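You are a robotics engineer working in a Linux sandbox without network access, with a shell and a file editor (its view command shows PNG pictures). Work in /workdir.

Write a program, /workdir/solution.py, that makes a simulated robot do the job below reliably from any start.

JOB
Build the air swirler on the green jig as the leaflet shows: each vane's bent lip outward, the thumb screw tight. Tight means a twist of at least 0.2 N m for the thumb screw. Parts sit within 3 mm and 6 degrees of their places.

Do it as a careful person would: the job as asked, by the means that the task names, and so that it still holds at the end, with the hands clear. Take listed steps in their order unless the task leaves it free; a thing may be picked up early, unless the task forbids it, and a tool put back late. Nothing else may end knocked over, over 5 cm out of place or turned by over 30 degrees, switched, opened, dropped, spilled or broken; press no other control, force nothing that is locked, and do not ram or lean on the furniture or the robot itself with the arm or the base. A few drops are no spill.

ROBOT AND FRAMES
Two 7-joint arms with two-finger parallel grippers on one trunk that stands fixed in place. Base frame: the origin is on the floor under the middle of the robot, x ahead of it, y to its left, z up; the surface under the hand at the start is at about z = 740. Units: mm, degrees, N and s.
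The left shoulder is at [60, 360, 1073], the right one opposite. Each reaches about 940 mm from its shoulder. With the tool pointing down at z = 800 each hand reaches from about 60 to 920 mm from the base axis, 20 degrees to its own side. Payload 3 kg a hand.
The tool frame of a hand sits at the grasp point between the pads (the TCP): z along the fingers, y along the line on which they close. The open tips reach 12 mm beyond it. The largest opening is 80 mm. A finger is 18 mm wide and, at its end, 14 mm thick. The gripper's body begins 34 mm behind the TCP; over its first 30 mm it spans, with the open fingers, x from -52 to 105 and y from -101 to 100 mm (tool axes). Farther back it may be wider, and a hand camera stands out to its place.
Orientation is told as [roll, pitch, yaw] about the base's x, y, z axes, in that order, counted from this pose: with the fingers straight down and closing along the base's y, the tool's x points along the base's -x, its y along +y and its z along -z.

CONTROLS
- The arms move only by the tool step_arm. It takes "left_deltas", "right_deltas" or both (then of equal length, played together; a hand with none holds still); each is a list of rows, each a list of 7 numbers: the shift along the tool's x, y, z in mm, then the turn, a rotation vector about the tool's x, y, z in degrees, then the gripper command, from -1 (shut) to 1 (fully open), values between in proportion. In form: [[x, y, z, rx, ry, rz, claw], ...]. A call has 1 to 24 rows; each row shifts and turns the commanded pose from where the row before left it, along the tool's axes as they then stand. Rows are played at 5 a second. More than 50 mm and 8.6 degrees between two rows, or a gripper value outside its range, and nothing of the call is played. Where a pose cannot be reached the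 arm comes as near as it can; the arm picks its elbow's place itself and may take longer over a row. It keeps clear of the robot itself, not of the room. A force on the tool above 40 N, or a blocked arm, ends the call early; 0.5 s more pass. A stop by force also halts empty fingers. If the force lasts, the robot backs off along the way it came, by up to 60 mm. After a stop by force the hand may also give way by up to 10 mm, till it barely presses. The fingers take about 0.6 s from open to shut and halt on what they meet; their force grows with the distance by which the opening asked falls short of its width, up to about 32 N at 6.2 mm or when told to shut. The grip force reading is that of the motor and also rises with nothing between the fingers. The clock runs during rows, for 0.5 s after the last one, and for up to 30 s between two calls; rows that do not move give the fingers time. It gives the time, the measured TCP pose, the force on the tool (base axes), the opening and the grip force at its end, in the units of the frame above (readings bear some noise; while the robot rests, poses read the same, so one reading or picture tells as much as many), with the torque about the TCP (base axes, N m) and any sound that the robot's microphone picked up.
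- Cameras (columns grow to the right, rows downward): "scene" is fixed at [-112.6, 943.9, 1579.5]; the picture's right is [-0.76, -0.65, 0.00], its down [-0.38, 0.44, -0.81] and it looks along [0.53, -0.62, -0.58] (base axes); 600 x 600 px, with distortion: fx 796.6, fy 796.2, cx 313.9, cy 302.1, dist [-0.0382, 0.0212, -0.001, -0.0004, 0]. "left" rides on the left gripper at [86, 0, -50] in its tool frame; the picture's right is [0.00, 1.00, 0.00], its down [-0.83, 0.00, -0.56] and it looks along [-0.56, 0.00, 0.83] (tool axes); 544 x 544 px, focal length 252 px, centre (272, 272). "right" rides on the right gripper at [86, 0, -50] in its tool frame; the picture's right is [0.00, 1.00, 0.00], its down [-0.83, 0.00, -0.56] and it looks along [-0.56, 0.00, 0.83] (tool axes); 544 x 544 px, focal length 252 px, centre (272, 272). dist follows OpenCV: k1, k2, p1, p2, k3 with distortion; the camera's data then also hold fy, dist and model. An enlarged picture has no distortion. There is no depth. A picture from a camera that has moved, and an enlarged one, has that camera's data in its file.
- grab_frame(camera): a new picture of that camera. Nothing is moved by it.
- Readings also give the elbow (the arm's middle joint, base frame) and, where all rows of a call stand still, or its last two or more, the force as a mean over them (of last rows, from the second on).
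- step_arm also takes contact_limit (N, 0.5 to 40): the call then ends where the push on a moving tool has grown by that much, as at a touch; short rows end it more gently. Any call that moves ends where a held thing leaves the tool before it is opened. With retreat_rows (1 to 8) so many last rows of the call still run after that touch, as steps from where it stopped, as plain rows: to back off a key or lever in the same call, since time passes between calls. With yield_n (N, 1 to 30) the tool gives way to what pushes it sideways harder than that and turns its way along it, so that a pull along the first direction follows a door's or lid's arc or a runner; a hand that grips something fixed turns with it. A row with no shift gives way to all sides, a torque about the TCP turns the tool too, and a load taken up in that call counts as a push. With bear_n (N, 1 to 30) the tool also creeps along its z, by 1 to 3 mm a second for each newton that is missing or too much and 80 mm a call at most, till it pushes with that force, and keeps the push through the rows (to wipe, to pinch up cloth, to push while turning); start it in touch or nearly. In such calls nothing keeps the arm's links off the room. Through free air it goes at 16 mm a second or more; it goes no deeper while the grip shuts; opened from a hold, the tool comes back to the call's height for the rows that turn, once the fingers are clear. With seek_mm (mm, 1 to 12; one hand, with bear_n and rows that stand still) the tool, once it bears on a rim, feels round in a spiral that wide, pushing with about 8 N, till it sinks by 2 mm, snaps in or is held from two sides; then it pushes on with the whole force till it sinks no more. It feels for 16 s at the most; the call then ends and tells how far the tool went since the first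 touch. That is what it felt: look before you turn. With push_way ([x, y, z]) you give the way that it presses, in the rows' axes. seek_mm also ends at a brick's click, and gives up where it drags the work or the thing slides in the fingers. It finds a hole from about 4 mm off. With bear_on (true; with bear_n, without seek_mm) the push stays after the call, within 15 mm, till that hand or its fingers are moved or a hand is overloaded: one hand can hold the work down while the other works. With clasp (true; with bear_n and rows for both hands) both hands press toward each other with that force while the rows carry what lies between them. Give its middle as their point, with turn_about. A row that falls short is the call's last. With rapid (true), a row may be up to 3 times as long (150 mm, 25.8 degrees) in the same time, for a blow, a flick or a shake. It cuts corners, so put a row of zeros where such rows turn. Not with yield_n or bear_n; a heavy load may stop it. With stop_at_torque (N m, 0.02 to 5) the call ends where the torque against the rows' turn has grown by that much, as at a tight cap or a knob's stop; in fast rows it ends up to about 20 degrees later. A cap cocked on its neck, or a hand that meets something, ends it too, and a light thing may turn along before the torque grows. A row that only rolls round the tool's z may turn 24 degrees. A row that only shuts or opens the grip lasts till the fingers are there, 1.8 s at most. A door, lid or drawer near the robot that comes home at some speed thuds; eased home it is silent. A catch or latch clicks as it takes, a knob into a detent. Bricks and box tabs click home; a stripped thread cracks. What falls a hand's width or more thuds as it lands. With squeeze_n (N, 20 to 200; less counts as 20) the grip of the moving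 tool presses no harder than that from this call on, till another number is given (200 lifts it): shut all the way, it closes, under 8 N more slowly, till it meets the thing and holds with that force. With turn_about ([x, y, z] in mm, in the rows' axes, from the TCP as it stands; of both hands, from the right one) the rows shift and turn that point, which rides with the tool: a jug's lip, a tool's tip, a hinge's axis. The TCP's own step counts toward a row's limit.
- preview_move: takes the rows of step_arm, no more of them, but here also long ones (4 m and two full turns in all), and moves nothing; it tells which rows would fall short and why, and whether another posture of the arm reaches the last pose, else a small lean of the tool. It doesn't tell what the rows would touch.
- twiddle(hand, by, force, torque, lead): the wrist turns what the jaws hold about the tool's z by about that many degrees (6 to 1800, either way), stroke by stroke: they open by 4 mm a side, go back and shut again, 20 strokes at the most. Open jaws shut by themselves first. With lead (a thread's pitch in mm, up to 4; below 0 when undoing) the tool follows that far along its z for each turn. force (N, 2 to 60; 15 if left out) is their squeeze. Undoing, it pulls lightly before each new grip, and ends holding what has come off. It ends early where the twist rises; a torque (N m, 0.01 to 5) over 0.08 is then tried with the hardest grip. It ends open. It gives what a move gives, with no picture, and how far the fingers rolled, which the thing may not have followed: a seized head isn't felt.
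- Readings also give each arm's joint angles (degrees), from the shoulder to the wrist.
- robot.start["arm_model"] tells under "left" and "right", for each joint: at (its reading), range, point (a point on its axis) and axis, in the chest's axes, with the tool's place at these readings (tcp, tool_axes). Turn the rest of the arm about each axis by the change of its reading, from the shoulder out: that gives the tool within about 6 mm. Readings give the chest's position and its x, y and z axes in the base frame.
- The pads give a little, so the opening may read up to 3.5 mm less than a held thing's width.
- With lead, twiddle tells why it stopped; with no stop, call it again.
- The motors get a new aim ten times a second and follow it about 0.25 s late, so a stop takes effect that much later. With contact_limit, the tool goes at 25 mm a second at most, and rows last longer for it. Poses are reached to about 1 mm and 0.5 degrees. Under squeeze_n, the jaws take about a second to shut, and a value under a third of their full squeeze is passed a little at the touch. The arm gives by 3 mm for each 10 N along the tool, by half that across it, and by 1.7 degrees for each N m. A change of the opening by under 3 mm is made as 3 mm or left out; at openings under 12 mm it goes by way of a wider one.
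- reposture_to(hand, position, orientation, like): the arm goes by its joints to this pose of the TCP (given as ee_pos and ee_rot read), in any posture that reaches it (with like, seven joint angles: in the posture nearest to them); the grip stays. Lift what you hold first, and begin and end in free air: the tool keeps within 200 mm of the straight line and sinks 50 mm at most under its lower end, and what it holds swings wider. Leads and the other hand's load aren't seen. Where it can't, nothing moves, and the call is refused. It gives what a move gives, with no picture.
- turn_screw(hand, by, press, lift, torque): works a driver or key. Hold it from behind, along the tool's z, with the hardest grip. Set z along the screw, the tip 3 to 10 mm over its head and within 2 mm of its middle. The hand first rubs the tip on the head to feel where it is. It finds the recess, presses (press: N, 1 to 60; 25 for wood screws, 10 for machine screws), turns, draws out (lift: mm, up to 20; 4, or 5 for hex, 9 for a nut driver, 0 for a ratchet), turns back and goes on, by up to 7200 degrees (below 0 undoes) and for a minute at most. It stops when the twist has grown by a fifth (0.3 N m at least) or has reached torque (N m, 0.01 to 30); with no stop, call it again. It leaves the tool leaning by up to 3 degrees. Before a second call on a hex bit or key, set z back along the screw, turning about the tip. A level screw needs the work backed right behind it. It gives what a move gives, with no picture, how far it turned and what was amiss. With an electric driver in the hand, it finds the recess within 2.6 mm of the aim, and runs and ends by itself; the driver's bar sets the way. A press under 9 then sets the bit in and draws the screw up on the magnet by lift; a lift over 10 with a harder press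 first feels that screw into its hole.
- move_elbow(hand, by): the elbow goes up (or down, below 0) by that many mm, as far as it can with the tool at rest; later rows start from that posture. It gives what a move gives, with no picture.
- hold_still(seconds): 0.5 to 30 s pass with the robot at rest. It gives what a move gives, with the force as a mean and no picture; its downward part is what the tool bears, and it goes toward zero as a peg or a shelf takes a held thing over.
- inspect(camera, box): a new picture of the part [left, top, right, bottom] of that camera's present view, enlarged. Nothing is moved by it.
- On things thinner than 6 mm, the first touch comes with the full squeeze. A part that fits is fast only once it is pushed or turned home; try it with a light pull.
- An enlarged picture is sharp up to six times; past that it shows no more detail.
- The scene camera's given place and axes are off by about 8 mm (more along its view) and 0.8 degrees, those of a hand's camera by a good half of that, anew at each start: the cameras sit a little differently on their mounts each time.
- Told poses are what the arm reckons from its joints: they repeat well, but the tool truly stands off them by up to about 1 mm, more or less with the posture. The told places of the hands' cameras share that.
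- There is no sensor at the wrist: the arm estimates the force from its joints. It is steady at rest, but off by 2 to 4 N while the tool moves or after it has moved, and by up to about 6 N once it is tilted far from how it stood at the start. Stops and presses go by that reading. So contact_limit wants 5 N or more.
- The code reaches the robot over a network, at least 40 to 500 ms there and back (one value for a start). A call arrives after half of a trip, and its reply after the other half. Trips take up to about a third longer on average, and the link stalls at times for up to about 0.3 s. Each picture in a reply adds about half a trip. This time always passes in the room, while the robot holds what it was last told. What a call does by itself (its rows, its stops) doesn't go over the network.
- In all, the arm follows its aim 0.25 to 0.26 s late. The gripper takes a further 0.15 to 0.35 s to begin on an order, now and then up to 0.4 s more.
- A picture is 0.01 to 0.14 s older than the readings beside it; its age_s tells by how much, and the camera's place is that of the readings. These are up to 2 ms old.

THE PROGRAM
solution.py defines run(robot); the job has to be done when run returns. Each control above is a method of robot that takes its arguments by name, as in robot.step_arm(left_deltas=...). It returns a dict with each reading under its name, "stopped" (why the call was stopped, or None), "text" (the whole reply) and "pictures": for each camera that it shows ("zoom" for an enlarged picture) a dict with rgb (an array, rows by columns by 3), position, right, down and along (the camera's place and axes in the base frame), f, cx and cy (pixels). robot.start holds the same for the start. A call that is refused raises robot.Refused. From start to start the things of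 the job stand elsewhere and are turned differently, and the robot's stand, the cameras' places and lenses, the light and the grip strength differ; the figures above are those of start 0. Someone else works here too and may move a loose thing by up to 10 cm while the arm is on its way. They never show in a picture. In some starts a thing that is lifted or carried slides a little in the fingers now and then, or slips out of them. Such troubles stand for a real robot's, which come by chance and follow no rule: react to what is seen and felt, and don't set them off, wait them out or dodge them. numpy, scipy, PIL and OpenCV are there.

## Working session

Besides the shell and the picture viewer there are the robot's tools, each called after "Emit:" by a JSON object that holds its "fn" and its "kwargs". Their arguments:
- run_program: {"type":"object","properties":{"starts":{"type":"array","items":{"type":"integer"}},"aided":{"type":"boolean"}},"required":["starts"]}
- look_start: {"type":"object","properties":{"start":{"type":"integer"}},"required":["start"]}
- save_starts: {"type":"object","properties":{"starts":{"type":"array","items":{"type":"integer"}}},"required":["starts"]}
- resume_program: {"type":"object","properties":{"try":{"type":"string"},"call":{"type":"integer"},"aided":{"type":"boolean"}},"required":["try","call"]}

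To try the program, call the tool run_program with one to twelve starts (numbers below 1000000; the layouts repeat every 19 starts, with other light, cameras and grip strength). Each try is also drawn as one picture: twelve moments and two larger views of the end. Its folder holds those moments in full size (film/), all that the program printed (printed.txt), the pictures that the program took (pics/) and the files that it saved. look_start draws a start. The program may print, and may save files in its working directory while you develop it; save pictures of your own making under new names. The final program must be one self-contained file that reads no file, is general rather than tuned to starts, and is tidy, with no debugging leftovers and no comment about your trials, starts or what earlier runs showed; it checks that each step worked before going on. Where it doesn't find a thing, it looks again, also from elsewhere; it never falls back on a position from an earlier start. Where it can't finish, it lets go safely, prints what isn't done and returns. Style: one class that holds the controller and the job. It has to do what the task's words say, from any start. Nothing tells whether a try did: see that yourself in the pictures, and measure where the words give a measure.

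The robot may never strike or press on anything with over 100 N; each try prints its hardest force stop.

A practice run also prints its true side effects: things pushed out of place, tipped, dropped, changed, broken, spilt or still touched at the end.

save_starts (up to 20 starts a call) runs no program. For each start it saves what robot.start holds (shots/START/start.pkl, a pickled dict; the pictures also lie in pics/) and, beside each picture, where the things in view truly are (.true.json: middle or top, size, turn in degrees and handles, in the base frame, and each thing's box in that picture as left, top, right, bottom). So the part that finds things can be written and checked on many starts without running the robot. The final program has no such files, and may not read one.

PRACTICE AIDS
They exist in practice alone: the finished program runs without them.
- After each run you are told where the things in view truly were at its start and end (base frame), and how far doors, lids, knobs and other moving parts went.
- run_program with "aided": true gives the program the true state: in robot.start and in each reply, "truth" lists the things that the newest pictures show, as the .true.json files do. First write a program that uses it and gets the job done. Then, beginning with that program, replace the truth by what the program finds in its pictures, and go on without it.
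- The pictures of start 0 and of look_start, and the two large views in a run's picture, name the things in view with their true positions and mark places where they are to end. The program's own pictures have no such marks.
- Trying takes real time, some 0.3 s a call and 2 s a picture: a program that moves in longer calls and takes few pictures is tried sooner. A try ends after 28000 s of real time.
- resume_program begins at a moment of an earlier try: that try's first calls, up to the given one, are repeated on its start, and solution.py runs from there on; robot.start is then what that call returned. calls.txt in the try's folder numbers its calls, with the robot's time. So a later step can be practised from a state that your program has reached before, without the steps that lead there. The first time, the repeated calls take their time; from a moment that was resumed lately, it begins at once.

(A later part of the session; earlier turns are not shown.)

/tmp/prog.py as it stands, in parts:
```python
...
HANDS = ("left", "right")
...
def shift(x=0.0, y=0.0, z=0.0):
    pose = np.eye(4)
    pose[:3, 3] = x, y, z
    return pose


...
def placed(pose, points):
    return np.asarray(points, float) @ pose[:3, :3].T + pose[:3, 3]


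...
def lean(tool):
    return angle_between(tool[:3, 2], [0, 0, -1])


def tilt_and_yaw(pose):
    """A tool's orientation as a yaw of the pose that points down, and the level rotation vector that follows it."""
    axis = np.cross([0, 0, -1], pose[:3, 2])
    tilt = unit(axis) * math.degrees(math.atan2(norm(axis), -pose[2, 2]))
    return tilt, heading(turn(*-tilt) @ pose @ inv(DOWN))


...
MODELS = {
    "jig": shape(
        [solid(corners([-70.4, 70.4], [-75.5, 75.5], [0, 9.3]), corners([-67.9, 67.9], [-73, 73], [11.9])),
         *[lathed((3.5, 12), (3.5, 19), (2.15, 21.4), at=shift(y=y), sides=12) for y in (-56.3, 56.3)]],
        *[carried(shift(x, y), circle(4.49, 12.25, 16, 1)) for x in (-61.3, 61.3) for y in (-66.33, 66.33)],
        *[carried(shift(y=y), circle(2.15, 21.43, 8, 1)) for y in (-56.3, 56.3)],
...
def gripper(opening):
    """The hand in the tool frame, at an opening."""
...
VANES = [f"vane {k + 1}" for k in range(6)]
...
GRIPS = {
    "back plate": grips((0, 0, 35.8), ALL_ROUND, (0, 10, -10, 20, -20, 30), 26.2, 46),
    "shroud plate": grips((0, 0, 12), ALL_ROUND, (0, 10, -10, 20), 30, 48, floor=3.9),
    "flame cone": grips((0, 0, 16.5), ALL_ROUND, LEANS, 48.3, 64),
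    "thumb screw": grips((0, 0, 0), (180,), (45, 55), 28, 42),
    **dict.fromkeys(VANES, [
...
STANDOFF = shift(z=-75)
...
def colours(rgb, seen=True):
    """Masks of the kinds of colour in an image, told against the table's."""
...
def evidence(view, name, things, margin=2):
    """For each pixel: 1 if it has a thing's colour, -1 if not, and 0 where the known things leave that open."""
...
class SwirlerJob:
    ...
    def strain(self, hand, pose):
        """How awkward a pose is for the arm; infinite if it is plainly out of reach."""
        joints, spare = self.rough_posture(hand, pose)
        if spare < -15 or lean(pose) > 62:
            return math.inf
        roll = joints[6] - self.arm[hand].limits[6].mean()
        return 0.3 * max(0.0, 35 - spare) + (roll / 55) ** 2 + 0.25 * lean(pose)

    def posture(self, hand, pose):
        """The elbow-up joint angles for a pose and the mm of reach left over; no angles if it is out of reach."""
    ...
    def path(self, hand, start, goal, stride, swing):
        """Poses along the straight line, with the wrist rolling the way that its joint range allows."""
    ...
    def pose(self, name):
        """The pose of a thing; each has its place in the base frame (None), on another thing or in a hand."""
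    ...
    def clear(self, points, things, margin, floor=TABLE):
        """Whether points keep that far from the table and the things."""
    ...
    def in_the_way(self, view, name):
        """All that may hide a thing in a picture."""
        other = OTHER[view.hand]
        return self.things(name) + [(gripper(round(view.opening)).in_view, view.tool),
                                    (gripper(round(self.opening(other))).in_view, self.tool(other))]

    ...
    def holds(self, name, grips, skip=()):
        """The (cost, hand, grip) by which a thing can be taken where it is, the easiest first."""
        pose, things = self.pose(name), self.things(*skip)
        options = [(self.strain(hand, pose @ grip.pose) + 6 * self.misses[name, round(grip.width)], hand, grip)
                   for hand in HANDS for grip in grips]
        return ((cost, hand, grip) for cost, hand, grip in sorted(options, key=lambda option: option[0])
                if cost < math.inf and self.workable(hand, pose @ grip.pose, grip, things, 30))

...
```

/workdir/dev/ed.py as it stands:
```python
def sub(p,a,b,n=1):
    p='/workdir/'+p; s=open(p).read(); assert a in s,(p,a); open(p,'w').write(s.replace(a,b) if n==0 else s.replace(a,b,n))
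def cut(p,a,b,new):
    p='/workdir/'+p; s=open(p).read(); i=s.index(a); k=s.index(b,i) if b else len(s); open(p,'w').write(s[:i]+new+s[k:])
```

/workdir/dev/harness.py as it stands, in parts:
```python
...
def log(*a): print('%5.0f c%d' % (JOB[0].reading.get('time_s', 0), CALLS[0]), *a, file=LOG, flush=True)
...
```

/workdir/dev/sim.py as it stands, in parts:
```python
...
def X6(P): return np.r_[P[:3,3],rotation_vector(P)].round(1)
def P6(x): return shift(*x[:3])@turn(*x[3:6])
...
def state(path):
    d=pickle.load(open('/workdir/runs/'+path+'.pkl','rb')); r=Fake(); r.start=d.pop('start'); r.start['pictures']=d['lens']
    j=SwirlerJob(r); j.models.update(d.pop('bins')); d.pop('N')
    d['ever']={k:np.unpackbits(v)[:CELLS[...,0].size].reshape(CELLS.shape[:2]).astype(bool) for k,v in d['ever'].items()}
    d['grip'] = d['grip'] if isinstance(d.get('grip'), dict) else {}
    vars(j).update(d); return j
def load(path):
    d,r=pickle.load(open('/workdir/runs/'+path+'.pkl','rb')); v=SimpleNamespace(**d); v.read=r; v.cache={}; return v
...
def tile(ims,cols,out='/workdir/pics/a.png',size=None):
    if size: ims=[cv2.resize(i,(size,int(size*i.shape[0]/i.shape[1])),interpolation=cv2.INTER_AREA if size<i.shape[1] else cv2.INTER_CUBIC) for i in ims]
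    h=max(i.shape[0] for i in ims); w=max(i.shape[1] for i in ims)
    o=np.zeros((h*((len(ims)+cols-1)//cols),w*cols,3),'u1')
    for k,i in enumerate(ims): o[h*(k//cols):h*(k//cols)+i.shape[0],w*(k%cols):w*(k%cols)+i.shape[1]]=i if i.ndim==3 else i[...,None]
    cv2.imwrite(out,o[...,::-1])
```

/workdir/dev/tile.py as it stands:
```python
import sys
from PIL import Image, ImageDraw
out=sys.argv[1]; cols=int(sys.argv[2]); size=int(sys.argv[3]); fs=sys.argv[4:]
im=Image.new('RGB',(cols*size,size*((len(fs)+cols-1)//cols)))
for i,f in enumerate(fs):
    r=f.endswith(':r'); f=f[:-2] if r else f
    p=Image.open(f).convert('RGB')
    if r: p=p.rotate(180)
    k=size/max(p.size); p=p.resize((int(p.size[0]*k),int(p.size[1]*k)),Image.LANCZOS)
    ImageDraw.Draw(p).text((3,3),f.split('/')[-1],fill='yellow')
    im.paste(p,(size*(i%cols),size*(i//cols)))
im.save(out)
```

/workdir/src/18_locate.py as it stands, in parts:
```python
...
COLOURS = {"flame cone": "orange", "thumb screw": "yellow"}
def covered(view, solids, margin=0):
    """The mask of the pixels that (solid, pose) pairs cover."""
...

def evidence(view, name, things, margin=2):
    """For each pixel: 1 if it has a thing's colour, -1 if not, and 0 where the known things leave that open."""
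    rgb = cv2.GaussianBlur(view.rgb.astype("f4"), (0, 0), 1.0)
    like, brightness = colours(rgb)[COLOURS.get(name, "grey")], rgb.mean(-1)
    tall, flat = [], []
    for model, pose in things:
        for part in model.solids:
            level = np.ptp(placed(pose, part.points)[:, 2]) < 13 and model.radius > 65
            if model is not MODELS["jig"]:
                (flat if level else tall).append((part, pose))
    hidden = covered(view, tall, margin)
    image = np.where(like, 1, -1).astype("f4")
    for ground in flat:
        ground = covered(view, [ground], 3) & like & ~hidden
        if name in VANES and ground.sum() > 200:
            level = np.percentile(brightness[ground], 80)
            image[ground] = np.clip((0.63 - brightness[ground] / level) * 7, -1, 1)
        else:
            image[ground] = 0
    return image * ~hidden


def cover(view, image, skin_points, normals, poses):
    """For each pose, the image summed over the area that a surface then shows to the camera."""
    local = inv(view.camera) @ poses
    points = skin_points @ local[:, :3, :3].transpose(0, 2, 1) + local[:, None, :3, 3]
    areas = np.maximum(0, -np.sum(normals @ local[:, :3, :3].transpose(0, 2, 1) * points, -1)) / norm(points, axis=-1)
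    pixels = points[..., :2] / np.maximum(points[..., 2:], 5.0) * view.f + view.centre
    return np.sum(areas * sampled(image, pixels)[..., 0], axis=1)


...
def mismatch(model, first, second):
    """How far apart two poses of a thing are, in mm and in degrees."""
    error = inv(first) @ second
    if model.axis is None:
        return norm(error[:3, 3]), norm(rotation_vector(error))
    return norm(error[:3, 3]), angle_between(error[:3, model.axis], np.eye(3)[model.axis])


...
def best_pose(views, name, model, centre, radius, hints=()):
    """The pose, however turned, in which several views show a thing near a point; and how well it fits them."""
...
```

```bash
cd /workdir/runs; python3 ../dev/tile.py /workdir/pics/a.png 4 440 024_start60/v179.jpg 024_start60/v180.jpg 024_start60/v251.jpg 024_start60/v252.jpg 024_start59/v121.jpg 024_start59/v122.jpg 024_start62/v056.jpg 024_start62/v057.jpg; python3 - <<'E'
import sys; sys.path.insert(0,'/workdir/dev')
from sim import *
for n in (250,251,252):
    v=load('024_start60/v%d'%n); print(v.hand,X6(v.tool),np.round(v.read['read'][v.hand+'_joint angles']))
j=state('024_start60/s756')  if 0 else None
print({k:placed(x[1],v.read['models'][k].points).min(0).round().tolist()+placed(x[1],v.read['models'][k].points).max(0).round().tolist() for k,x in v.read['place'].items() if k.startswith('bin')}, X6(v.read['place']['leaflet'][1]))
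E
```

```text
left [ 621.8  332.   947.5   -0.3 -179.9   -0.5] [ 77.  64. -88. 118.  66.  76. -38.]
right [ 741.6 -476.5  945.5    0.3 -179.7    0.2] [-10.  32.   1.  91.  -1.  57. -10.]
right [ 811.1 -335.7  945.1    0.3 -179.7    0.2] [ 0. 45.  2. 70. -2. 66.  3.]
{'bin 14': [659.0, -695.0, 740.0, 808.0, -544.0, 865.0], 'bin 15': [913.0, -579.0, 740.0, 1054.0, -360.0, 865.0], 'bin 16': [923.0, 403.0, 740.0, 1045.0, 614.0, 865.0]} [922.8 108.2 740.    0.    0.    2.2]
```

View /workdir/pics/a.png

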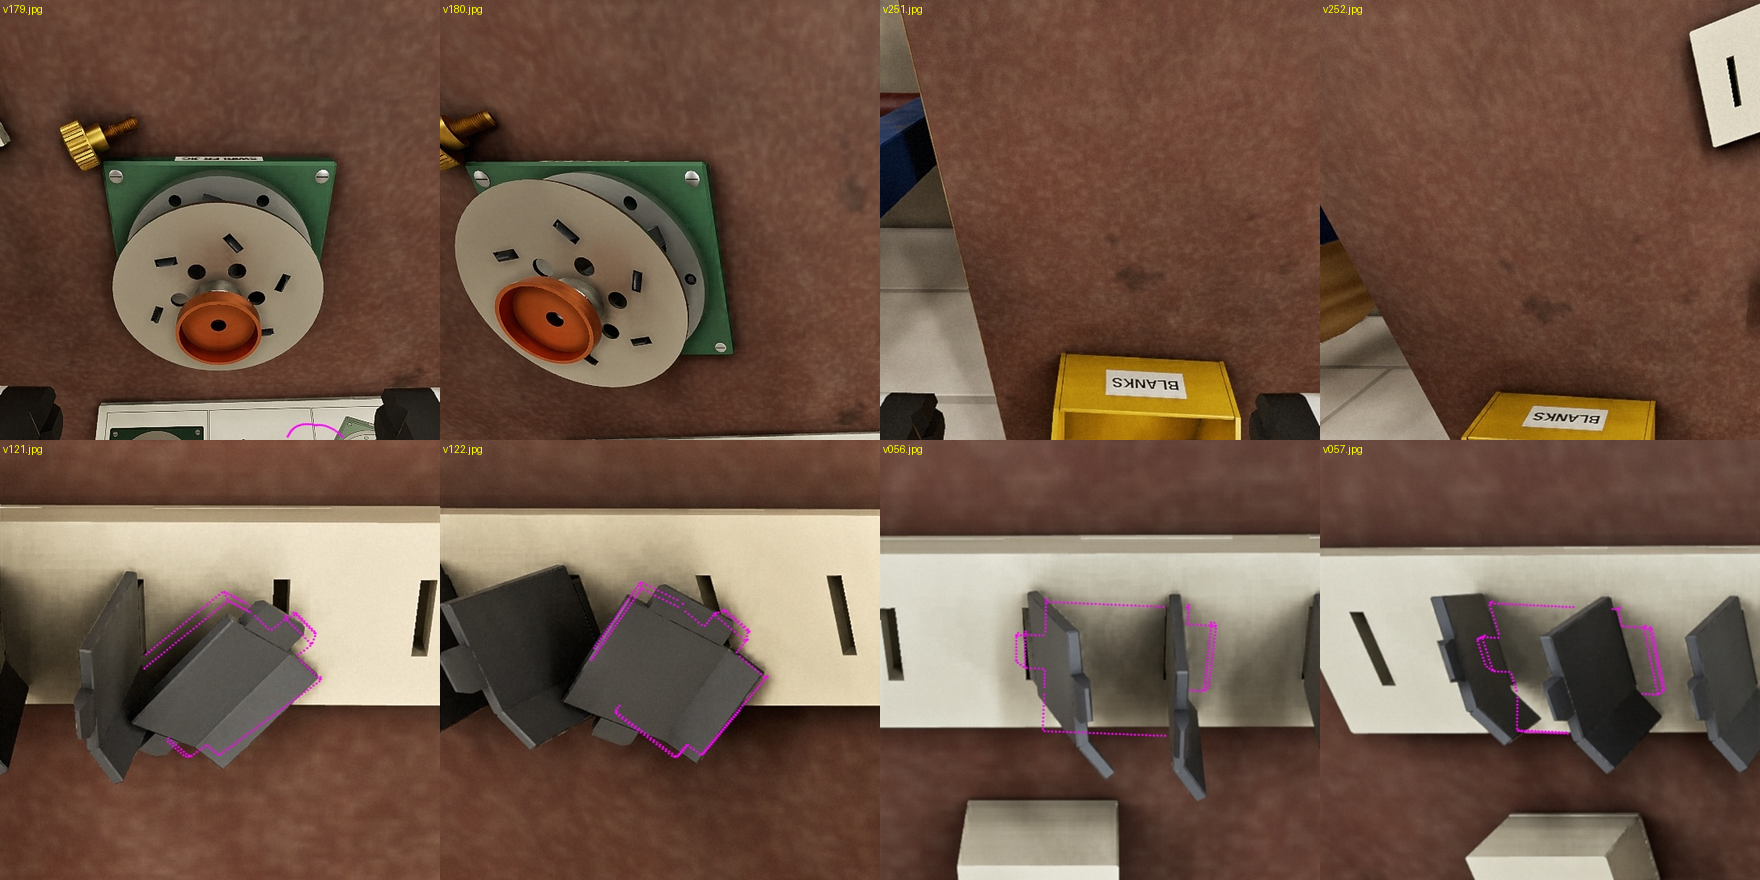

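```bash
cd /workdir/runs/024_start60; ls film | head -20; sed -n 912,918p calls.txt; python3 ../../dev/tile.py /workdir/pics/a.png 3 560 $(ls film/* | sed -n '6p;7p;12p')
```

```text
00_0s.png
01_74s.png
02_159s.png
03_313s.png
04_602s.png
05_838s.png
06_1037s.png
07_1422s.png
08_1941s.png
09_2389s.png
10_2790s.png
11_3259s.png
912 1605.1 s inspect
913 1607.3 s step_arm
914 1607.3 s inspect
915 1609.7 s step_arm
916 1610.9 s step_arm
917 1612.1 s step_arm
918 1615.6 s step_arm
```

View /workdir/pics/a.png

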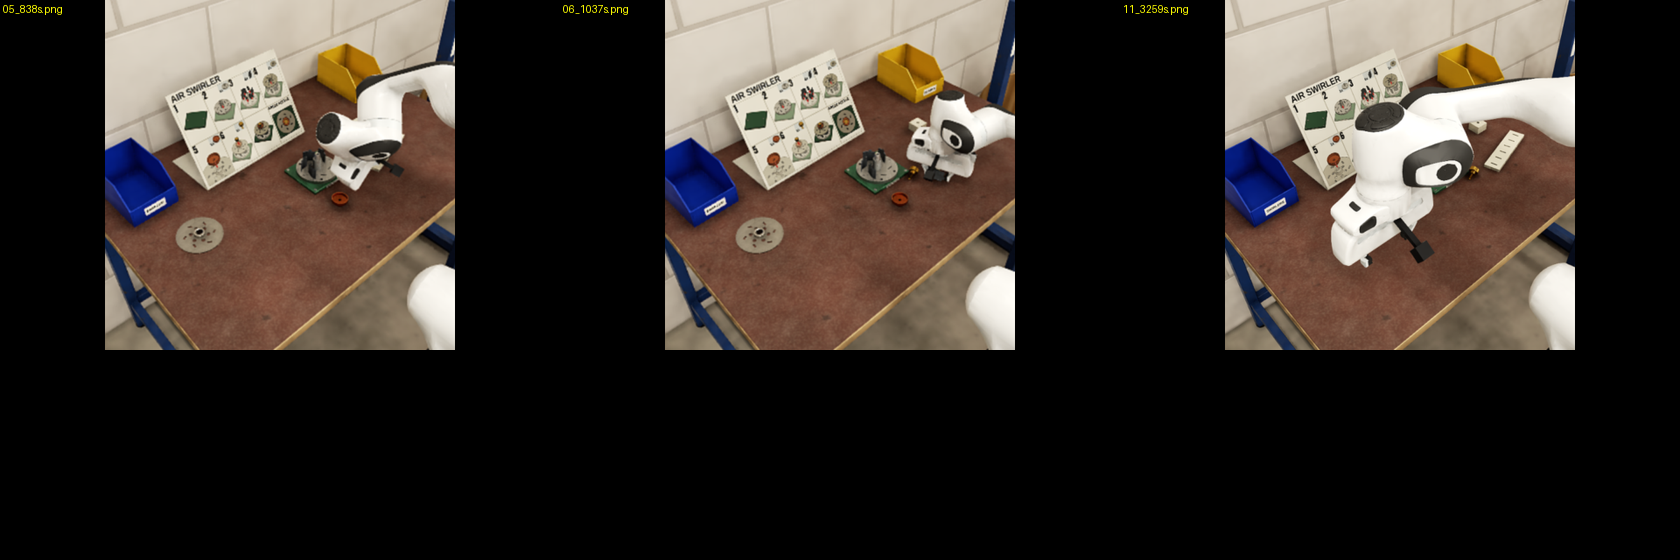

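```bash
cd /workdir/dev; cat >> sim.py <<'E'
def case(run,n,name,count=4):
    """the job and the views of a search that began with view n"""
    S=sorted(glob.glob('/workdir/runs/%s/s*.pkl'%run),key=lambda p:int(p.split('/s')[-1][:-4])); j=state(S[-1][14:-4]); V=[]
    for k in range(n,n+count):
        v=load('%s/v%03d'%(run,k)); j.place=dict(v.read['place']); j.reading=v.read['read']; v.around=j.in_the_way(v,name); V.append(v)
    return j,V
E
cat > l4.py <<'E'
from sim import *
ims=[]
for run,n,name in (('024_start59',121,'vane 2'),('024_start62',56,'vane 5'),('023_start56',105,'vane 2')):
    j,V=case(run,n,name)
    for v in V[:2]:
        e=evidence(v,name,v.around); rgb=cv2.GaussianBlur(v.rgb.astype('f4'),(0,0),2); L=np.log(rgb+8)
        w=L[...,0]-L[...,2]
        ims+=[v.rgb,np.clip(128+127*e,0,255).astype('u1')[...,None].repeat(3,2),np.clip(128+w*400,0,255).astype('u1')[...,None].repeat(3,2)]
tile(ims,6,size=300)
E
python3 l4.py
```

```text
(no output)
```

View /workdir/pics/a.png

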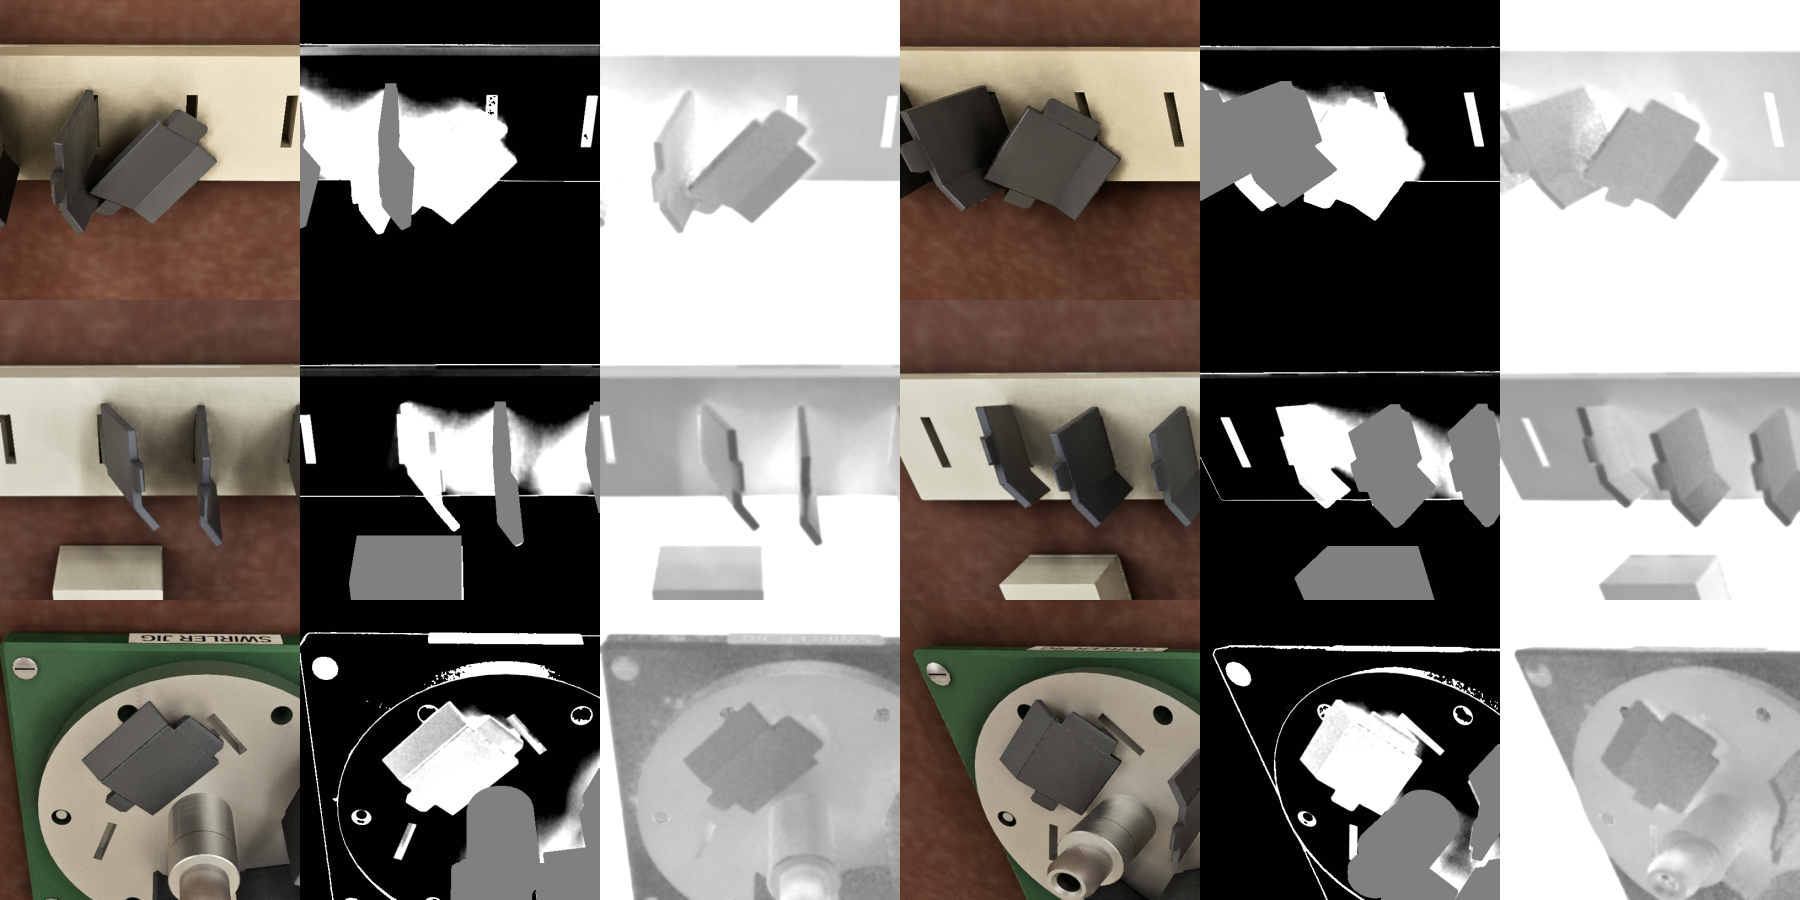

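```bash
cd /workdir/dev; cat > e_tmp.py <<'E'
from ed import *
cut('src/18_locate.py','def evidence(','def cover(','''def evidence(view, name, things, margin=2):
    """For each pixel: 1 if it has a part's colour, -1 if not, and 0 where the known things leave that open."""
    rgb = cv2.GaussianBlur(view.rgb.astype("f4"), (0, 0), 1.2)
    like = colours(rgb)[COLOURS.get(name, "grey")]
    brightness, warmth = rgb.mean(-1), np.log((rgb[..., 0] + 8) / (rgb[..., 2] + 8))
    solids = [(part, pose, model.radius) for model, pose in things for part in model.solids if model is not MODELS["jig"]]
    flat = [(part, pose) for part, pose, radius in solids if radius > 65 and np.ptp(placed(pose, part.points)[:, 2]) < 13]
    tall = [(part, pose) for part, pose, radius in solids if radius <= 65 or np.ptp(placed(pose, part.points)[:, 2]) >= 13]
    hidden = covered(view, tall, margin)
    image = np.where(like, 1, -1).astype("f4")
    if name in COLOURS:
        large = covered(view, [(part, pose) for part, pose, radius in solids if radius > 112], 8)
        return image * ~large * (like | ~hidden)
    for ground in flat:
        ground = covered(view, [ground], 3) & like & ~hidden
        if name in VANES and ground.sum() > 200:
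            level = np.percentile(brightness[ground], 80)
            dark = (0.63 - brightness[ground] / level) * 7
            cool = (np.median(warmth[ground & (brightness >= level)]) + 0.05 - warmth[ground]) * 20
            image[ground] = np.clip(np.minimum(dark, cool), -1, 1)
        else:
            image[ground] = 0
    return image * ~hidden


''')
E
python3 e_tmp.py; cat > l5.py <<'E'
from sim import *
import multiprocessing as mp
C=[]
for run in sorted(glob.glob('/workdir/runs/024_start*')):
    run=run[14:]; L=open('/workdir/runs/%s/log.txt'%run).read().split('\n'); k=0
    for i,l in enumerate(L):
        if '> locate' in l:
            B=[]
            for m in L[i+1:]:
                if ' best ' in m: B.append(m)
                elif '> ' in m or '< locate' in m or '! locate' in m: break
            if len(B)>=1 and (len(B)<=4 or not k):
                g=lambda m:re.search(r'best v(\d+) (.*) q([\d.-]+) \[(.*)\] (.*)',m).groups()
                a,b=g(B[0]),g(B[min(1,len(B)-1)]); C.append((run,a[1],int(a[0]),int(b[0]),float(a[2]),float(b[2]),np.array(b[3].split(),float),np.array(b[4].split(),float)))
            k+=len(B)>4
def one(c):
    run,name,n1,n2,q1,q2,mid,x=c; out='%s %s v%d old %.2f %.2f'%(run[-2:],name,n1,q1,q2); t=time.time()
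    for n,r in ((n1,126),(n2,18)):
        j,V=case(run,n,name); 
        V=[v for v in V if v.hand==V[0].hand]
        cen=np.r_[placed(j.lost.get(name,P6(x)) if 0 else V[0].tool,[-70,0,0])[:2],760] if r>50 else mid
        p,q=best_pose(V,name,j.models[name],cen,r,j.hints(name,cen,r) if hasattr(j,'hints') else ())
        out+='  | %.2f d %4.1f %3.0f'%(q,*mismatch(j.models[name],p,P6(x)))
        if r>50: mid=placed(p,j.models[name].middle)
    return out+' %s %.0fs'%(mid.round(),time.time()-t)
if len(sys.argv)>1: C=[c for c in C if '%s:%d'%(c[0][-2:],c[2]) in sys.argv[1:]]
with mp.Pool(2) as P:
    for o in P.imap(one,C): print(o,flush=True)
E
OMP_NUM_THREADS=1 OPENBLAS_NUM_THREADS=1 timeout 560 python3 l5.py
```

```text
57 back plate v27 old 1.05 1.05  | 1.05 d  0.9   0  | 1.05 d  0.0  60 [500. 137. 773.] 14s
57 back plate v36 old 0.99 1.00  | 0.36 d 22.8 179  | 0.40 d 22.1 178 [616.  52. 749.] 12s
57 vane 4 v48 old 0.44 0.45  | 0.67 d  1.6   5  | 0.50 d  1.4   4 [ 530. -113.  747.] 13s
58 flame cone v52 old 1.01 1.02  | 1.01 d  0.2   0  | 1.02 d  0.0   0 [ 736. -145.  780.] 11s
59 vane 2 v36 old 0.62 0.75  | 0.63 d  1.4   1  | 0.76 d  0.0   0 [620. -62. 753.] 11s
59 vane 2 v50 old 0.70 0.60  | 0.70 d  0.2   1  | 0.60 d  0.1   0 [727.  27. 768.] 10s
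59 vane 2 v63 old 0.79 0.81  | 0.79 d  0.3   0  | 0.80 d  0.0   0 [505. -77. 744.] 10s
59 vane 2 v74 old 0.64 0.72  | 0.68 d  0.3   6  | 0.73 d  0.5   2 [ 610. -155.  756.] 12s
59 vane 2 v88 old 0.71 0.81  | 0.71 d  0.3   1  | 0.81 d  0.1   0 [653. -91. 748.] 13s
59 vane 2 v101 old 0.80 0.79  | 0.80 d  0.1   0  | 0.79 d  0.1   0 [555. -90. 744.] 12s
59 vane 2 v117 old 0.49 0.39  | 0.69 d 36.9 179  | 0.71 d 36.9 179 [ 634. -159.  763.] 11s
60 vane 2 v41 old 0.78 0.81  | 0.78 d  0.2   0  | 0.81 d  0.1   0 [713. -89. 742.] 11s
60 vane 2 v50 old 0.74 0.76  | 0.74 d  0.2   0  | 0.76 d  0.0   0 [615. -57. 742.] 9s
60 vane 2 v61 old 0.74 0.78  | 0.74 d  0.2   0  | 0.78 d  0.0   0 [533. -10. 742.] 14s
60 vane 2 v75 old 0.82 0.85  | 0.82 d  0.5   0  | 0.85 d  0.1   0 [658.  10. 744.] 14s
60 vane 2 v84 old 0.86 0.87  | 0.86 d  0.3   0  | 0.87 d  0.0   0 [636.   9. 744.] 13s
60 vane 2 v92 old 0.86 0.84  | 0.85 d  0.1   0  | 0.84 d  0.0   0 [622. -12. 744.] 14s
60 vane 2 v101 old 0.86 0.85  | 0.86 d  0.3   0  | 0.85 d  0.0   0 [623. -17. 744.] 13s
60 vane 2 v111 old 0.83 0.84  | 0.83 d  0.3   0  | 0.84 d  0.1   0 [527.  19. 744.] 13s
60 vane 2 v122 old 0.75 0.72  | 0.75 d  0.2   0  | 0.72 d  0.0   0 [ 617. -109.  747.] 11s
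60 vane 2 v136 old 0.78 0.74  | 0.78 d  0.2   0  | 0.74 d  0.1   0 [603. -99. 744.] 11s
60 shroud plate v159 old 0.97 0.94  | 0.98 d  1.1  94  | 0.93 d  0.1  42 [758. 139. 752.] 12s
60 shroud plate v167 old 0.95 1.00  | 1.00 d  0.3  60  | 1.00 d  0.0   0 [759. 149. 760.] 15s
60 flame cone v179 old 0.18 0.20  | 0.82 d 106.6  30  | 0.42 d 104.8  35 [750.  19. 824.] 10s
61 vane 6 v45 old 0.78 0.80  | 0.79 d  0.3   0  | 0.80 d  0.1   0 [744. -16. 753.] 17s
61 vane 6 v55 old 0.79 0.84  | 0.79 d  0.3   0  | 0.84 d  0.0   0 [526.  10. 744.] 14s
61 vane 5 v75 old 0.78 0.81  | 0.78 d  0.3   1  | 0.69 d  0.5   1 [721. -26. 751.] 19s
61 vane 5 v86 old 0.70 0.75  | 0.71 d  1.1   1  | 0.75 d  0.1   0 [643.  -5. 744.] 15s
61 vane 5 v95 old 0.76 0.80  | 0.76 d  1.4   1  | 0.80 d  0.0   0 [617. -16. 744.] 9s
61 vane 5 v104 old 0.76 0.75  | 0.76 d  0.4   0  | 0.76 d  0.1   0 [635. -23. 742.] 11s
61 vane 5 v116 old 0.84 0.76  | 0.84 d  0.5   0  | 0.76 d  0.1   0 [648. -57. 742.] 9s
61 vane 5 v125 old 0.79 0.84  | 0.79 d  0.3   0  | 0.84 d  0.0   0 [613. -75. 742.] 12s
61 vane 5 v137 old 0.81 0.80  | 0.81 d  0.2   0  | 0.80 d  0.0   0 [648. -57. 742.] 9s
61 vane 5 v148 old 0.74 0.81  | 0.74 d  0.5   0  | 0.81 d  0.0   0 [662. -25. 742.] 11s
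61 vane 5 v160 old 0.82 0.84  | 0.82 d  0.3   0  | 0.84 d  0.0   0 [648. -50. 742.] 11s
61 vane 5 v169 old 0.84 0.83  | 0.84 d  0.1   0  | 0.83 d  0.0   0 [648. -50. 742.] 9s
62 vane 6 v38 old 0.71 0.73  | 0.73 d  0.4   1  | 0.74 d  0.0   0 [ 553. -140.  750.] 11s
62 vane 5 v52 old 0.36 0.34  | 0.69 d 37.5 109  | 0.77 d 37.5 109 [ 587. -240.  773.] 9s
63 vane 1 v34 old 0.71 0.63  | 0.71 d  0.2   0  | 0.63 d  0.0   0 [722. -35. 742.] 17s
64 vane 4 v51 old 0.75 0.83  | 0.75 d  1.3   1  | 0.83 d  0.0   0 [ 723. -278.  744.] 12s
64 vane 4 v60 old 0.72 0.73  | 0.72 d  0.1   0  | 0.73 d  0.0   0 [ 638. -222.  753.] 16s
64 vane 4 v77 old 0.72 0.66  | 0.74 d  0.3   0  | 0.65 d  0.1   0 [698. -64. 755.] 11s
64 vane 4 v85 old 0.78 0.66  | 0.78 d  0.4   1  | 0.65 d  0.1   0 [698. -64. 755.] 8s
64 vane 4 v93 old 0.79 0.66  | 0.79 d  0.3   1  | 0.65 d  0.1   1 [699. -64. 754.] 12s
64 vane 4 v101 old 0.76 0.65  | 0.76 d  0.4   1  | 0.65 d  0.1   0 [699. -64. 754.] 11s
64 vane 4 v109 old 0.77 0.65  | 0.77 d  0.2   1  | 0.65 d  0.1   0 [699. -64. 754.] 11s
64 vane 4 v117 old 0.78 0.65  | 0.78 d  0.1   2  | 0.65 d  0.1   0 [699. -64. 754.] 9s
64 vane 4 v125 old 0.79 0.66  | 0.79 d  0.3   1  | 0.62 d  0.1   0 [699. -65. 754.] 12s
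64 flame cone v148 old 0.89 0.96  | 0.94 d  1.1   0  | 0.86 d  0.8   0 [735.  31. 813.] 18s
65 vane 6 v29 old 0.75 0.67  | 0.75 d  0.2   1  | 0.67 d  0.1   0 [563.   8. 749.] 16s
65 vane 6 v37 old 0.80 0.77  | 0.80 d  0.1   0  | 0.77 d  0.1   0 [551.   3. 742.] 11s
65 vane 6 v50 old 0.77 0.85  | 0.77 d  0.1   0  | 0.85 d  0.1   0 [ 429. -136.  745.] 11s
65 vane 6 v59 old 0.76 0.83  | 0.76 d  0.1   0  | 0.83 d  0.1   0 [447. -94. 744.] 11s
65 vane 6 v70 old 0.79 0.77  | 0.79 d  0.1   0  | 0.77 d  0.0   0 [472. -50. 744.] 13s
65 vane 6 v79 old 0.84 0.84  | 0.84 d  0.3   0  | 0.84 d  0.0   0 [538. -21. 744.] 13s
66 back plate v41 old 1.05 1.05  | 1.05 d  0.2  60  | 1.05 d  0.0  60 [560. -58. 773.] 20s
66 vane 4 v62 old 0.51 0.71  | 0.69 d  0.1   0  | 0.71 d  0.0   0 [801. -19. 763.] 17s
66 vane 4 v70 old 0.34 0.68  | 0.71 d  0.3   0  | 0.68 d  0.1   0 [806. -27. 761.] 17s
66 vane 4 v81 old 0.78 0.86  | 0.78 d  0.1   0  | 0.86 d  0.0   0 [650. -83. 745.] 16s
```

```bash
cd /workdir/runs; grep -E "^ +[0-9]+ c" 024_start64/log.txt | sed -n '/^  493/,/^  515/p' | cut -c1-150 | head -12; for s in 59 60 61; do grep -E "^ +[0-9]+ c" 024_start$s/log.txt | grep -B7 "! hand_over.*could not" | grep -v "offset" | cut -c1-150 | head -6; done;  grep -E "^ +[0-9]+ c" 024_start63/log.txt | grep -A5 -m1 "> bring flame" | cut -c1-150; grep -E "^ +[0-9]+ c" 024_start58/log.txt 024_start64/log.txt -h | sed -n '/> tighten/,/END/p' | grep -E "fit|twiddle" | cut -c1-150
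```

```text
  493 c291   best v81 vane 4 q0.66 [698.  -64.4 754.6] 707.3 -80.1 752.0 -60.2 -56.4 4.3
  493 c291 > bring vane 4
  493 c291 > plan_laying vane 4 [13]
  493 c291 < bring False cpu 0.2
  493 c291 > make_room vane 4
  493 c291 > drag vane 4
  499 c292   shut right 0.0
  506 c294   eased [698.1 -67.8 779.1] F [1.61 2.23 2.26] open 0.0
  508 c295   call step_arm stopped in row 8 (right hand): the force on the tool changed by as much as was asked; the  | 
  508 c295   eased [698.1 -67.5 776.3] F [1.5 1.8 2.9] open 0.0
  512 c297   eased [692.5 -92.8 774.4] F [0.51 3.38 0.13] open 0.0
  514 c298 < drag True cpu 0.1
  379 c223   eased [535.3 -66.4 756.7] F [-0.65 -0.07  1.6 ] open 42.4
  382 c224   call step_arm stopped in row 10 (left hand): the force on the tool changed by as much as was asked; the  | 
  382 c224   eased [535.3 -66.4 752.4] F [-0.7  0.6  1.7] open 42.4
  384 c226   shut left 36.3
  386 c227 > hand_over left vane 2 grip<-2 0 33 h180 l0>
  389 c229   fit v61 vane 2 q0.88 d 0.2 0.5 -0.7 -0.9 0.0 0.8 <526 -49 900 h1 l44>
  361 c221 > hand_over right vane 2 grip<-2 0 33 h180 l0>
  364 c223   fit v59 vane 2 q0.78 d 0.7 -1.5 -2.2 0.3 0.0 0.4 <527 -17 904 h-6 l44>
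  364 c223   fit v59 vane 2 q0.57 d 0.4 -2.2 -2.3 1.9 0.9 2.0 <526 -18 900 h-5 l43>
  364 c223   fit v59 vane 2 q0.48 d 0.7 -1.9 -2.4 -1.5 1.3 -0.5 <526 -18 896 h-8 l46>
  364 c223   fit v59 vane 2 q0.41 d -0.2 -0.5 -0.7 0.1 0.3 -0.8 <526 -15 892 h-7 l45>
  364 c223   fit v59 vane 2 q0.39 d -0.1 -1.0 -1.0 -0.7 -0.6 1.6 <526 -16 888 h-5 l45>
  333 c197   eased [742.7 -30.4 761.7] F [ 0.53 -0.87 -1.45] open 44.2
  336 c198   call step_arm stopped in row 11 (right hand): the force on the tool changed by as much as was asked; the | 
  336 c198   eased [743.5 -28.2 756.4] F [ 0.2 -0.9  0.2] open 44.2
  338 c200   shut right 36.2
  339 c201 > hand_over right vane 6 grip<-0 0 35 h-0 l8>
  342 c203   fit v54 vane 6 q0.86 d -0.1 -0.2 -0.2 -0.9 0.1 -0.2 <536 -11 901 h-174 l45>
  442 c271 > bring flame cone
  442 c271 > plan_laying flame cone [24]
  442 c271 < bring False cpu 0.2
  442 c271 > make_room flame cone
  442 c271 > drag flame cone
  442 c271 < drag False cpu 23.8
  481 c290   fit v68 flame cone q0.99 d 0.5 0.5 -0.1 0.0 -0.1 0.0 <650 121 813 h30 l0>
  551 c294   call twiddle None | fingers rolled: 1070.0 strokes: 7
  622 c297   call twiddle None | fingers rolled: 1060.0 strokes: 7
  662 c300   call twiddle the twist at the wrist rose to the torque asked for | fingers rolled: 163.0 strokes: 5
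  666 c304   fit v69 flame cone q0.98 d 0.2 -0.8 -0.3 0.1 -0.1 0.0 <650 120 813 h30 l0>
  666 c304   fit v69 thumb screw q0.42 d -1.5 0.4 0.4 -0.0 0.0 0.0 <650 120 851 h-73 l90>
  666 c304   fit v69 thumb screw q0.32 d 0.5 0.4 0.2 -0.0 0.0 -0.0 <650 120 845 h7 l90>
  666 c304   fit v69 thumb screw q0.75 d 0.7 0.5 0.1 0.0 -0.0 -0.1 <650 120 841 h66 l90>
 1128 c617   fit v162 flame cone q0.98 d -0.3 0.3 0.2 0.1 0.0 0.0 <701 20 813 h0 l0>
 1197 c621   call twiddle None | fingers rolled: 1050.0 strokes: 7
 1265 c624   call twiddle None | fingers rolled: 1050.0 strokes: 7
 1288 c627   call twiddle it turns too hard, or the strokes slip, at about 0.32 N m | fingers rolled: 80.0 strokes: 3
 1295 c631   fit v163 flame cone q0.99 d -0.1 0.1 0.3 0.1 -0.0 -0.0 <700 20 813 h0 l0>
 1295 c631   fit v163 thumb screw q0.27 d -1.8 -0.1 -0.3 0.0 0.0 0.0 <700 20 851 h17 l90>
 1295 c631   fit v163 thumb screw q0.32 d 0.5 -0.2 0.1 -0.0 -0.0 0.0 <700 20 845 h-107 l90>
 1295 c631   fit v163 thumb screw q0.73 d 0.6 -0.0 -0.1 -0.0 -0.0 -0.1 <700 20 841 h173 l90>
```

```bash
cd /workdir/runs; python3 ../dev/tile.py /workdir/pics/a.png 4 400 024_start64/v08[1-4].jpg; grep -E "^ +[0-9]+ c" 024_start64/log.txt | sed -n '/^  729/,/^  812/p' | cut -c1-150 | grep -E "eased|best|take"; cd ../dev; cat > l6.py <<'E'
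from sim import *
S=sorted(glob.glob('/workdir/runs/024_start63/s*.pkl'),key=lambda p:int(p.split('/s')[-1][:-4])); j=state(S[-1][14:-4]); n='flame cone'
print(X6(j.pose(n)),X6(j.pose('leaflet')),X6(j.pose('jig')))
for skip in ((),['leaflet'],['jig'],['shroud plate'],['thumb screw'],[k for k in j.place if k!=n]):
    H=list(j.holds(n,GRIPS[n],skip)); print(skip[:2],len(H),[(h,round(lean(g.pose)),round(tilt_and_yaw(j.pose(n)@g.pose)[1])) for c,h,g in H[:4]])
E
python3 l6.py; grep -n "flame cone" src_v1/*.py | head -8
```

```text
  729 c411   best v121 vane 4 q0.65 [699.2 -64.2 754.2] 708.4 -80.0 751.4 -60.6 -54.4 5.7
  741 c414   eased [696.8 -66.8 778.7] F [ 0.3   2.59 -0.04] open 0.0
  743 c415   eased [697.2 -67.3 775.9] F [-1.2  3.3  0.4] open 0.0
  747 c417   eased [692.4 -92.3 775.1] F [-0.52  2.67  0.26] open 0.0
  762 c427   best v125 vane 4 q0.79 [699.4 -65.  754.2] 708.5 -80.8 751.4 -60.1 -55.5 3.6
  775 c435   best v129 vane 4 q0.66 [699.6 -65.  754.3] 708.6 -80.8 751.6 -60.5 -55.0 4.4
  775 c435 > take left vane 4 grip<21 -9 18 h-3 l90>
  805 c446   eased [705.1 -64.4 776.3] F [ 0.72 -1.47  2.52] open 42.7
  808 c447   eased [706.6 -62.3 775. ] F [ 1.9 -0.6  1.9] open 42.9
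[874.7 -26.7 740.    0.    0.    0. ] [948.3 -46.7 740.    0.    0.   -0.2] [750.6  69.3 740.    0.    0.   -0. ]
() 0 []
['leaflet'] 0 []
['jig'] 0 []
['shroud plate'] 0 []
['thumb screw'] 0 []
['jig', 'shroud plate'] 1 [('right', 45, -180)]
src_v1/00_head.py:1:"""Builds the air swirler on the green jig: back plate, six vanes, shroud plate, flame cone, thumb screw.
src_v1/10_models.py:36:    "flame cone": shape([lathed((14.6, 5), (24.13, 11.9), (24.13, 21.15)), lathed((14.6, 0), (14.6, 5.1))],
src_v1/12_grips.py:20:    "flame cone": grips((0, 0, 16.5), ALL_ROUND, LEANS, 48.3, 64),
src_v1/12_grips.py:32:    "flame cone": ("shroud plate", [shift(z=13.7) @ turn(z=spin) for spin in ALL_ROUND], 4.5),
src_v1/12_grips.py:33:    "thumb screw": ("flame cone", [shift(z=36.2) @ turn(z=spin) @ TO_TIP for spin in ALL_ROUND], 14.5)}
src_v1/17_survey.py:86:    if name == "flame cone":
src_v1/18_locate.py:5:COLOURS = {"flame cone": "orange", "thumb screw": "yellow"}
src_v1/30_world.py:53:        round_thing = name == "flame cone"
```

View /workdir/pics/a.png

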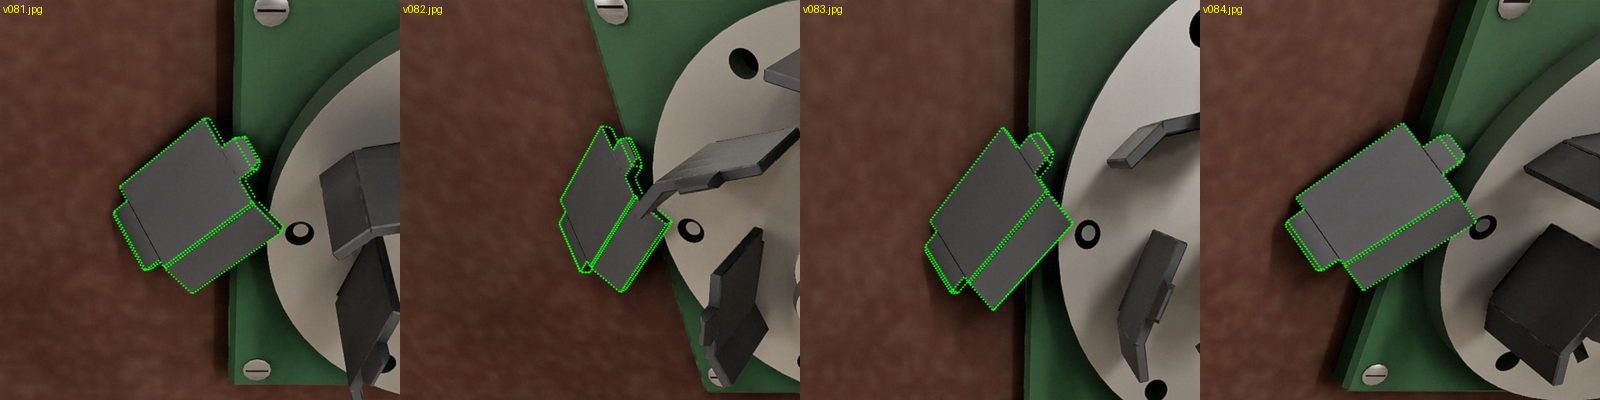

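```bash
cd /workdir/dev; cat > l6.py <<'E'
from sim import *
S=sorted(glob.glob('/workdir/runs/024_start63/s*.pkl'),key=lambda p:int(p.split('/s')[-1][:-4])); j=state(S[-1][14:-4]); n='flame cone'
print({h:j.arm[h].points[0].round() for h in HANDS})
for g in GRIPS[n]:
    for h in HANDS:
        P=j.pose(n)@g.pose
        if j.posture(h,P)[1]>-10:
            bad=[k for k in j.place if k!=n and not all(j.clear(placed(P@shift(z=-b),gripper(g.opening).points),[(j.models[k],j.pose(k))],1.2,0) for b in (0,8,16,28,45,75))]
            print(h,round(lean(P)),round(tilt_and_yaw(P)[1]),'strain %.0f'%j.strain(h,P),[(j.posture(h,e)[0] is not None,round(j.posture(h,e)[1])) for e in (P,shift(z=30)@P,P@STANDOFF)],round(placed(P,gripper(g.opening).points)[:,2].min()),bad)
E
python3 l6.py
```

```text
{'left': array([  60.,  360., 1073.]), 'right': array([  60., -360., 1073.])}
right 30 0 strain 17 [(False, -1), (False, -1), (True, 37)] 739 ['jig', 'shroud plate']
right 30 15 strain 14 [(False, -1), (True, 4), (True, 47)] 739 ['shroud plate', 'vane 1']
right 30 30 strain 13 [(False, -1), (True, 4), (True, 47)] 739 ['shroud plate', 'vane 4']
right 30 45 strain 15 [(False, -1), (False, -1), (True, 37)] 739 ['shroud plate', 'vane 4']
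right 30 60 strain 20 [(False, -5), (False, -1), (True, 20)] 739 ['shroud plate', 'thumb screw']
left 45 120 strain 31 [(False, -1), (False, -1), (False, 25)] 745 ['jig', 'shroud plate', 'vane 1']
left 30 135 strain 29 [(False, -9), (False, -4), (False, 19)] 745 []
left 45 135 strain 23 [(False, -1), (False, -1), (False, 37)] 745 ['jig', 'shroud plate', 'vane 4', 'vane 1']
left 30 150 strain 25 [(False, -3), (False, -1), (True, 27)] 745 []
left 45 150 strain 19 [(False, -1), (True, 0), (False, 46)] 745 ['jig', 'shroud plate', 'vane 4', 'vane 1']
left 30 165 strain 24 [(False, -4), (False, -1), (True, 25)] 745 []
right 30 165 strain 22 [(False, -5), (False, -1), (True, 21)] 745 []
left 45 165 strain 18 [(False, -1), (False, -1), (False, 41)] 745 ['jig', 'shroud plate', 'vane 4']
right 45 165 strain 19 [(False, -1), (True, 4), (True, 39)] 745 ['jig', 'shroud plate', 'vane 4']
right 30 -180 strain 19 [(False, -1), (False, -1), (True, 37)] 745 ['shroud plate']
left 45 -180 strain 20 [(False, -1), (False, -1), (True, 34)] 745 ['jig', 'shroud plate', 'vane 1']
right 45 -180 strain 15 [(True, 5), (True, 12), (True, 51)] 745 ['jig', 'shroud plate', 'vane 1']
right 30 -165 strain 18 [(False, -1), (True, 4), (True, 47)] 745 ['shroud plate', 'vane 1']
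left 45 -165 strain 26 [(False, -7), (False, -1), (True, 17)] 745 ['shroud plate', 'back plate', 'vane 4', 'vane 1']
right 45 -165 strain 17 [(False, 9), (False, 17), (False, 54)] 745 ['shroud plate', 'back plate', 'vane 4', 'vane 1']
right 30 -150 strain 19 [(False, -1), (True, 4), (True, 47)] 745 ['shroud plate', 'vane 4']
right 45 -150 strain 18 [(False, 9), (False, 17), (False, 54)] 745 ['shroud plate', 'thumb screw', 'back plate', 'vane 4']
right 30 -135 strain 24 [(False, -1), (False, -1), (False, 37)] 745 ['shroud plate', 'vane 4']
right 45 -135 strain 20 [(False, 5), (False, 11), (False, 51)] 745 ['shroud plate', 'back plate', 'vane 4']
right 30 -120 strain 30 [(False, -5), (False, -1), (False, 20)] 745 ['shroud plate']
right 45 -120 strain 27 [(False, -1), (False, 3), (False, 38)] 745 ['shroud plate']
left 30 -45 strain 21 [(False, -9), (False, -4), (True, 19)] 739 ['jig', 'shroud plate', 'back plate', 'vane 2', 'vane 4', 'vane 1']
left 30 -30 strain 19 [(False, -3), (False, -1), (True, 26)] 739 ['jig', 'shroud plate', 'back plate', 'vane 4', 'vane 6', 'vane 1']
left 30 -15 strain 20 [(False, -4), (False, -1), (True, 25)] 739 ['jig', 'shroud plate', 'back plate', 'vane 4', 'vane 6']
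right 30 -15 strain 22 [(False, -5), (False, -1), (True, 21)] 739 ['jig', 'shroud plate', 'back plate', 'vane 4', 'vane 6']
```

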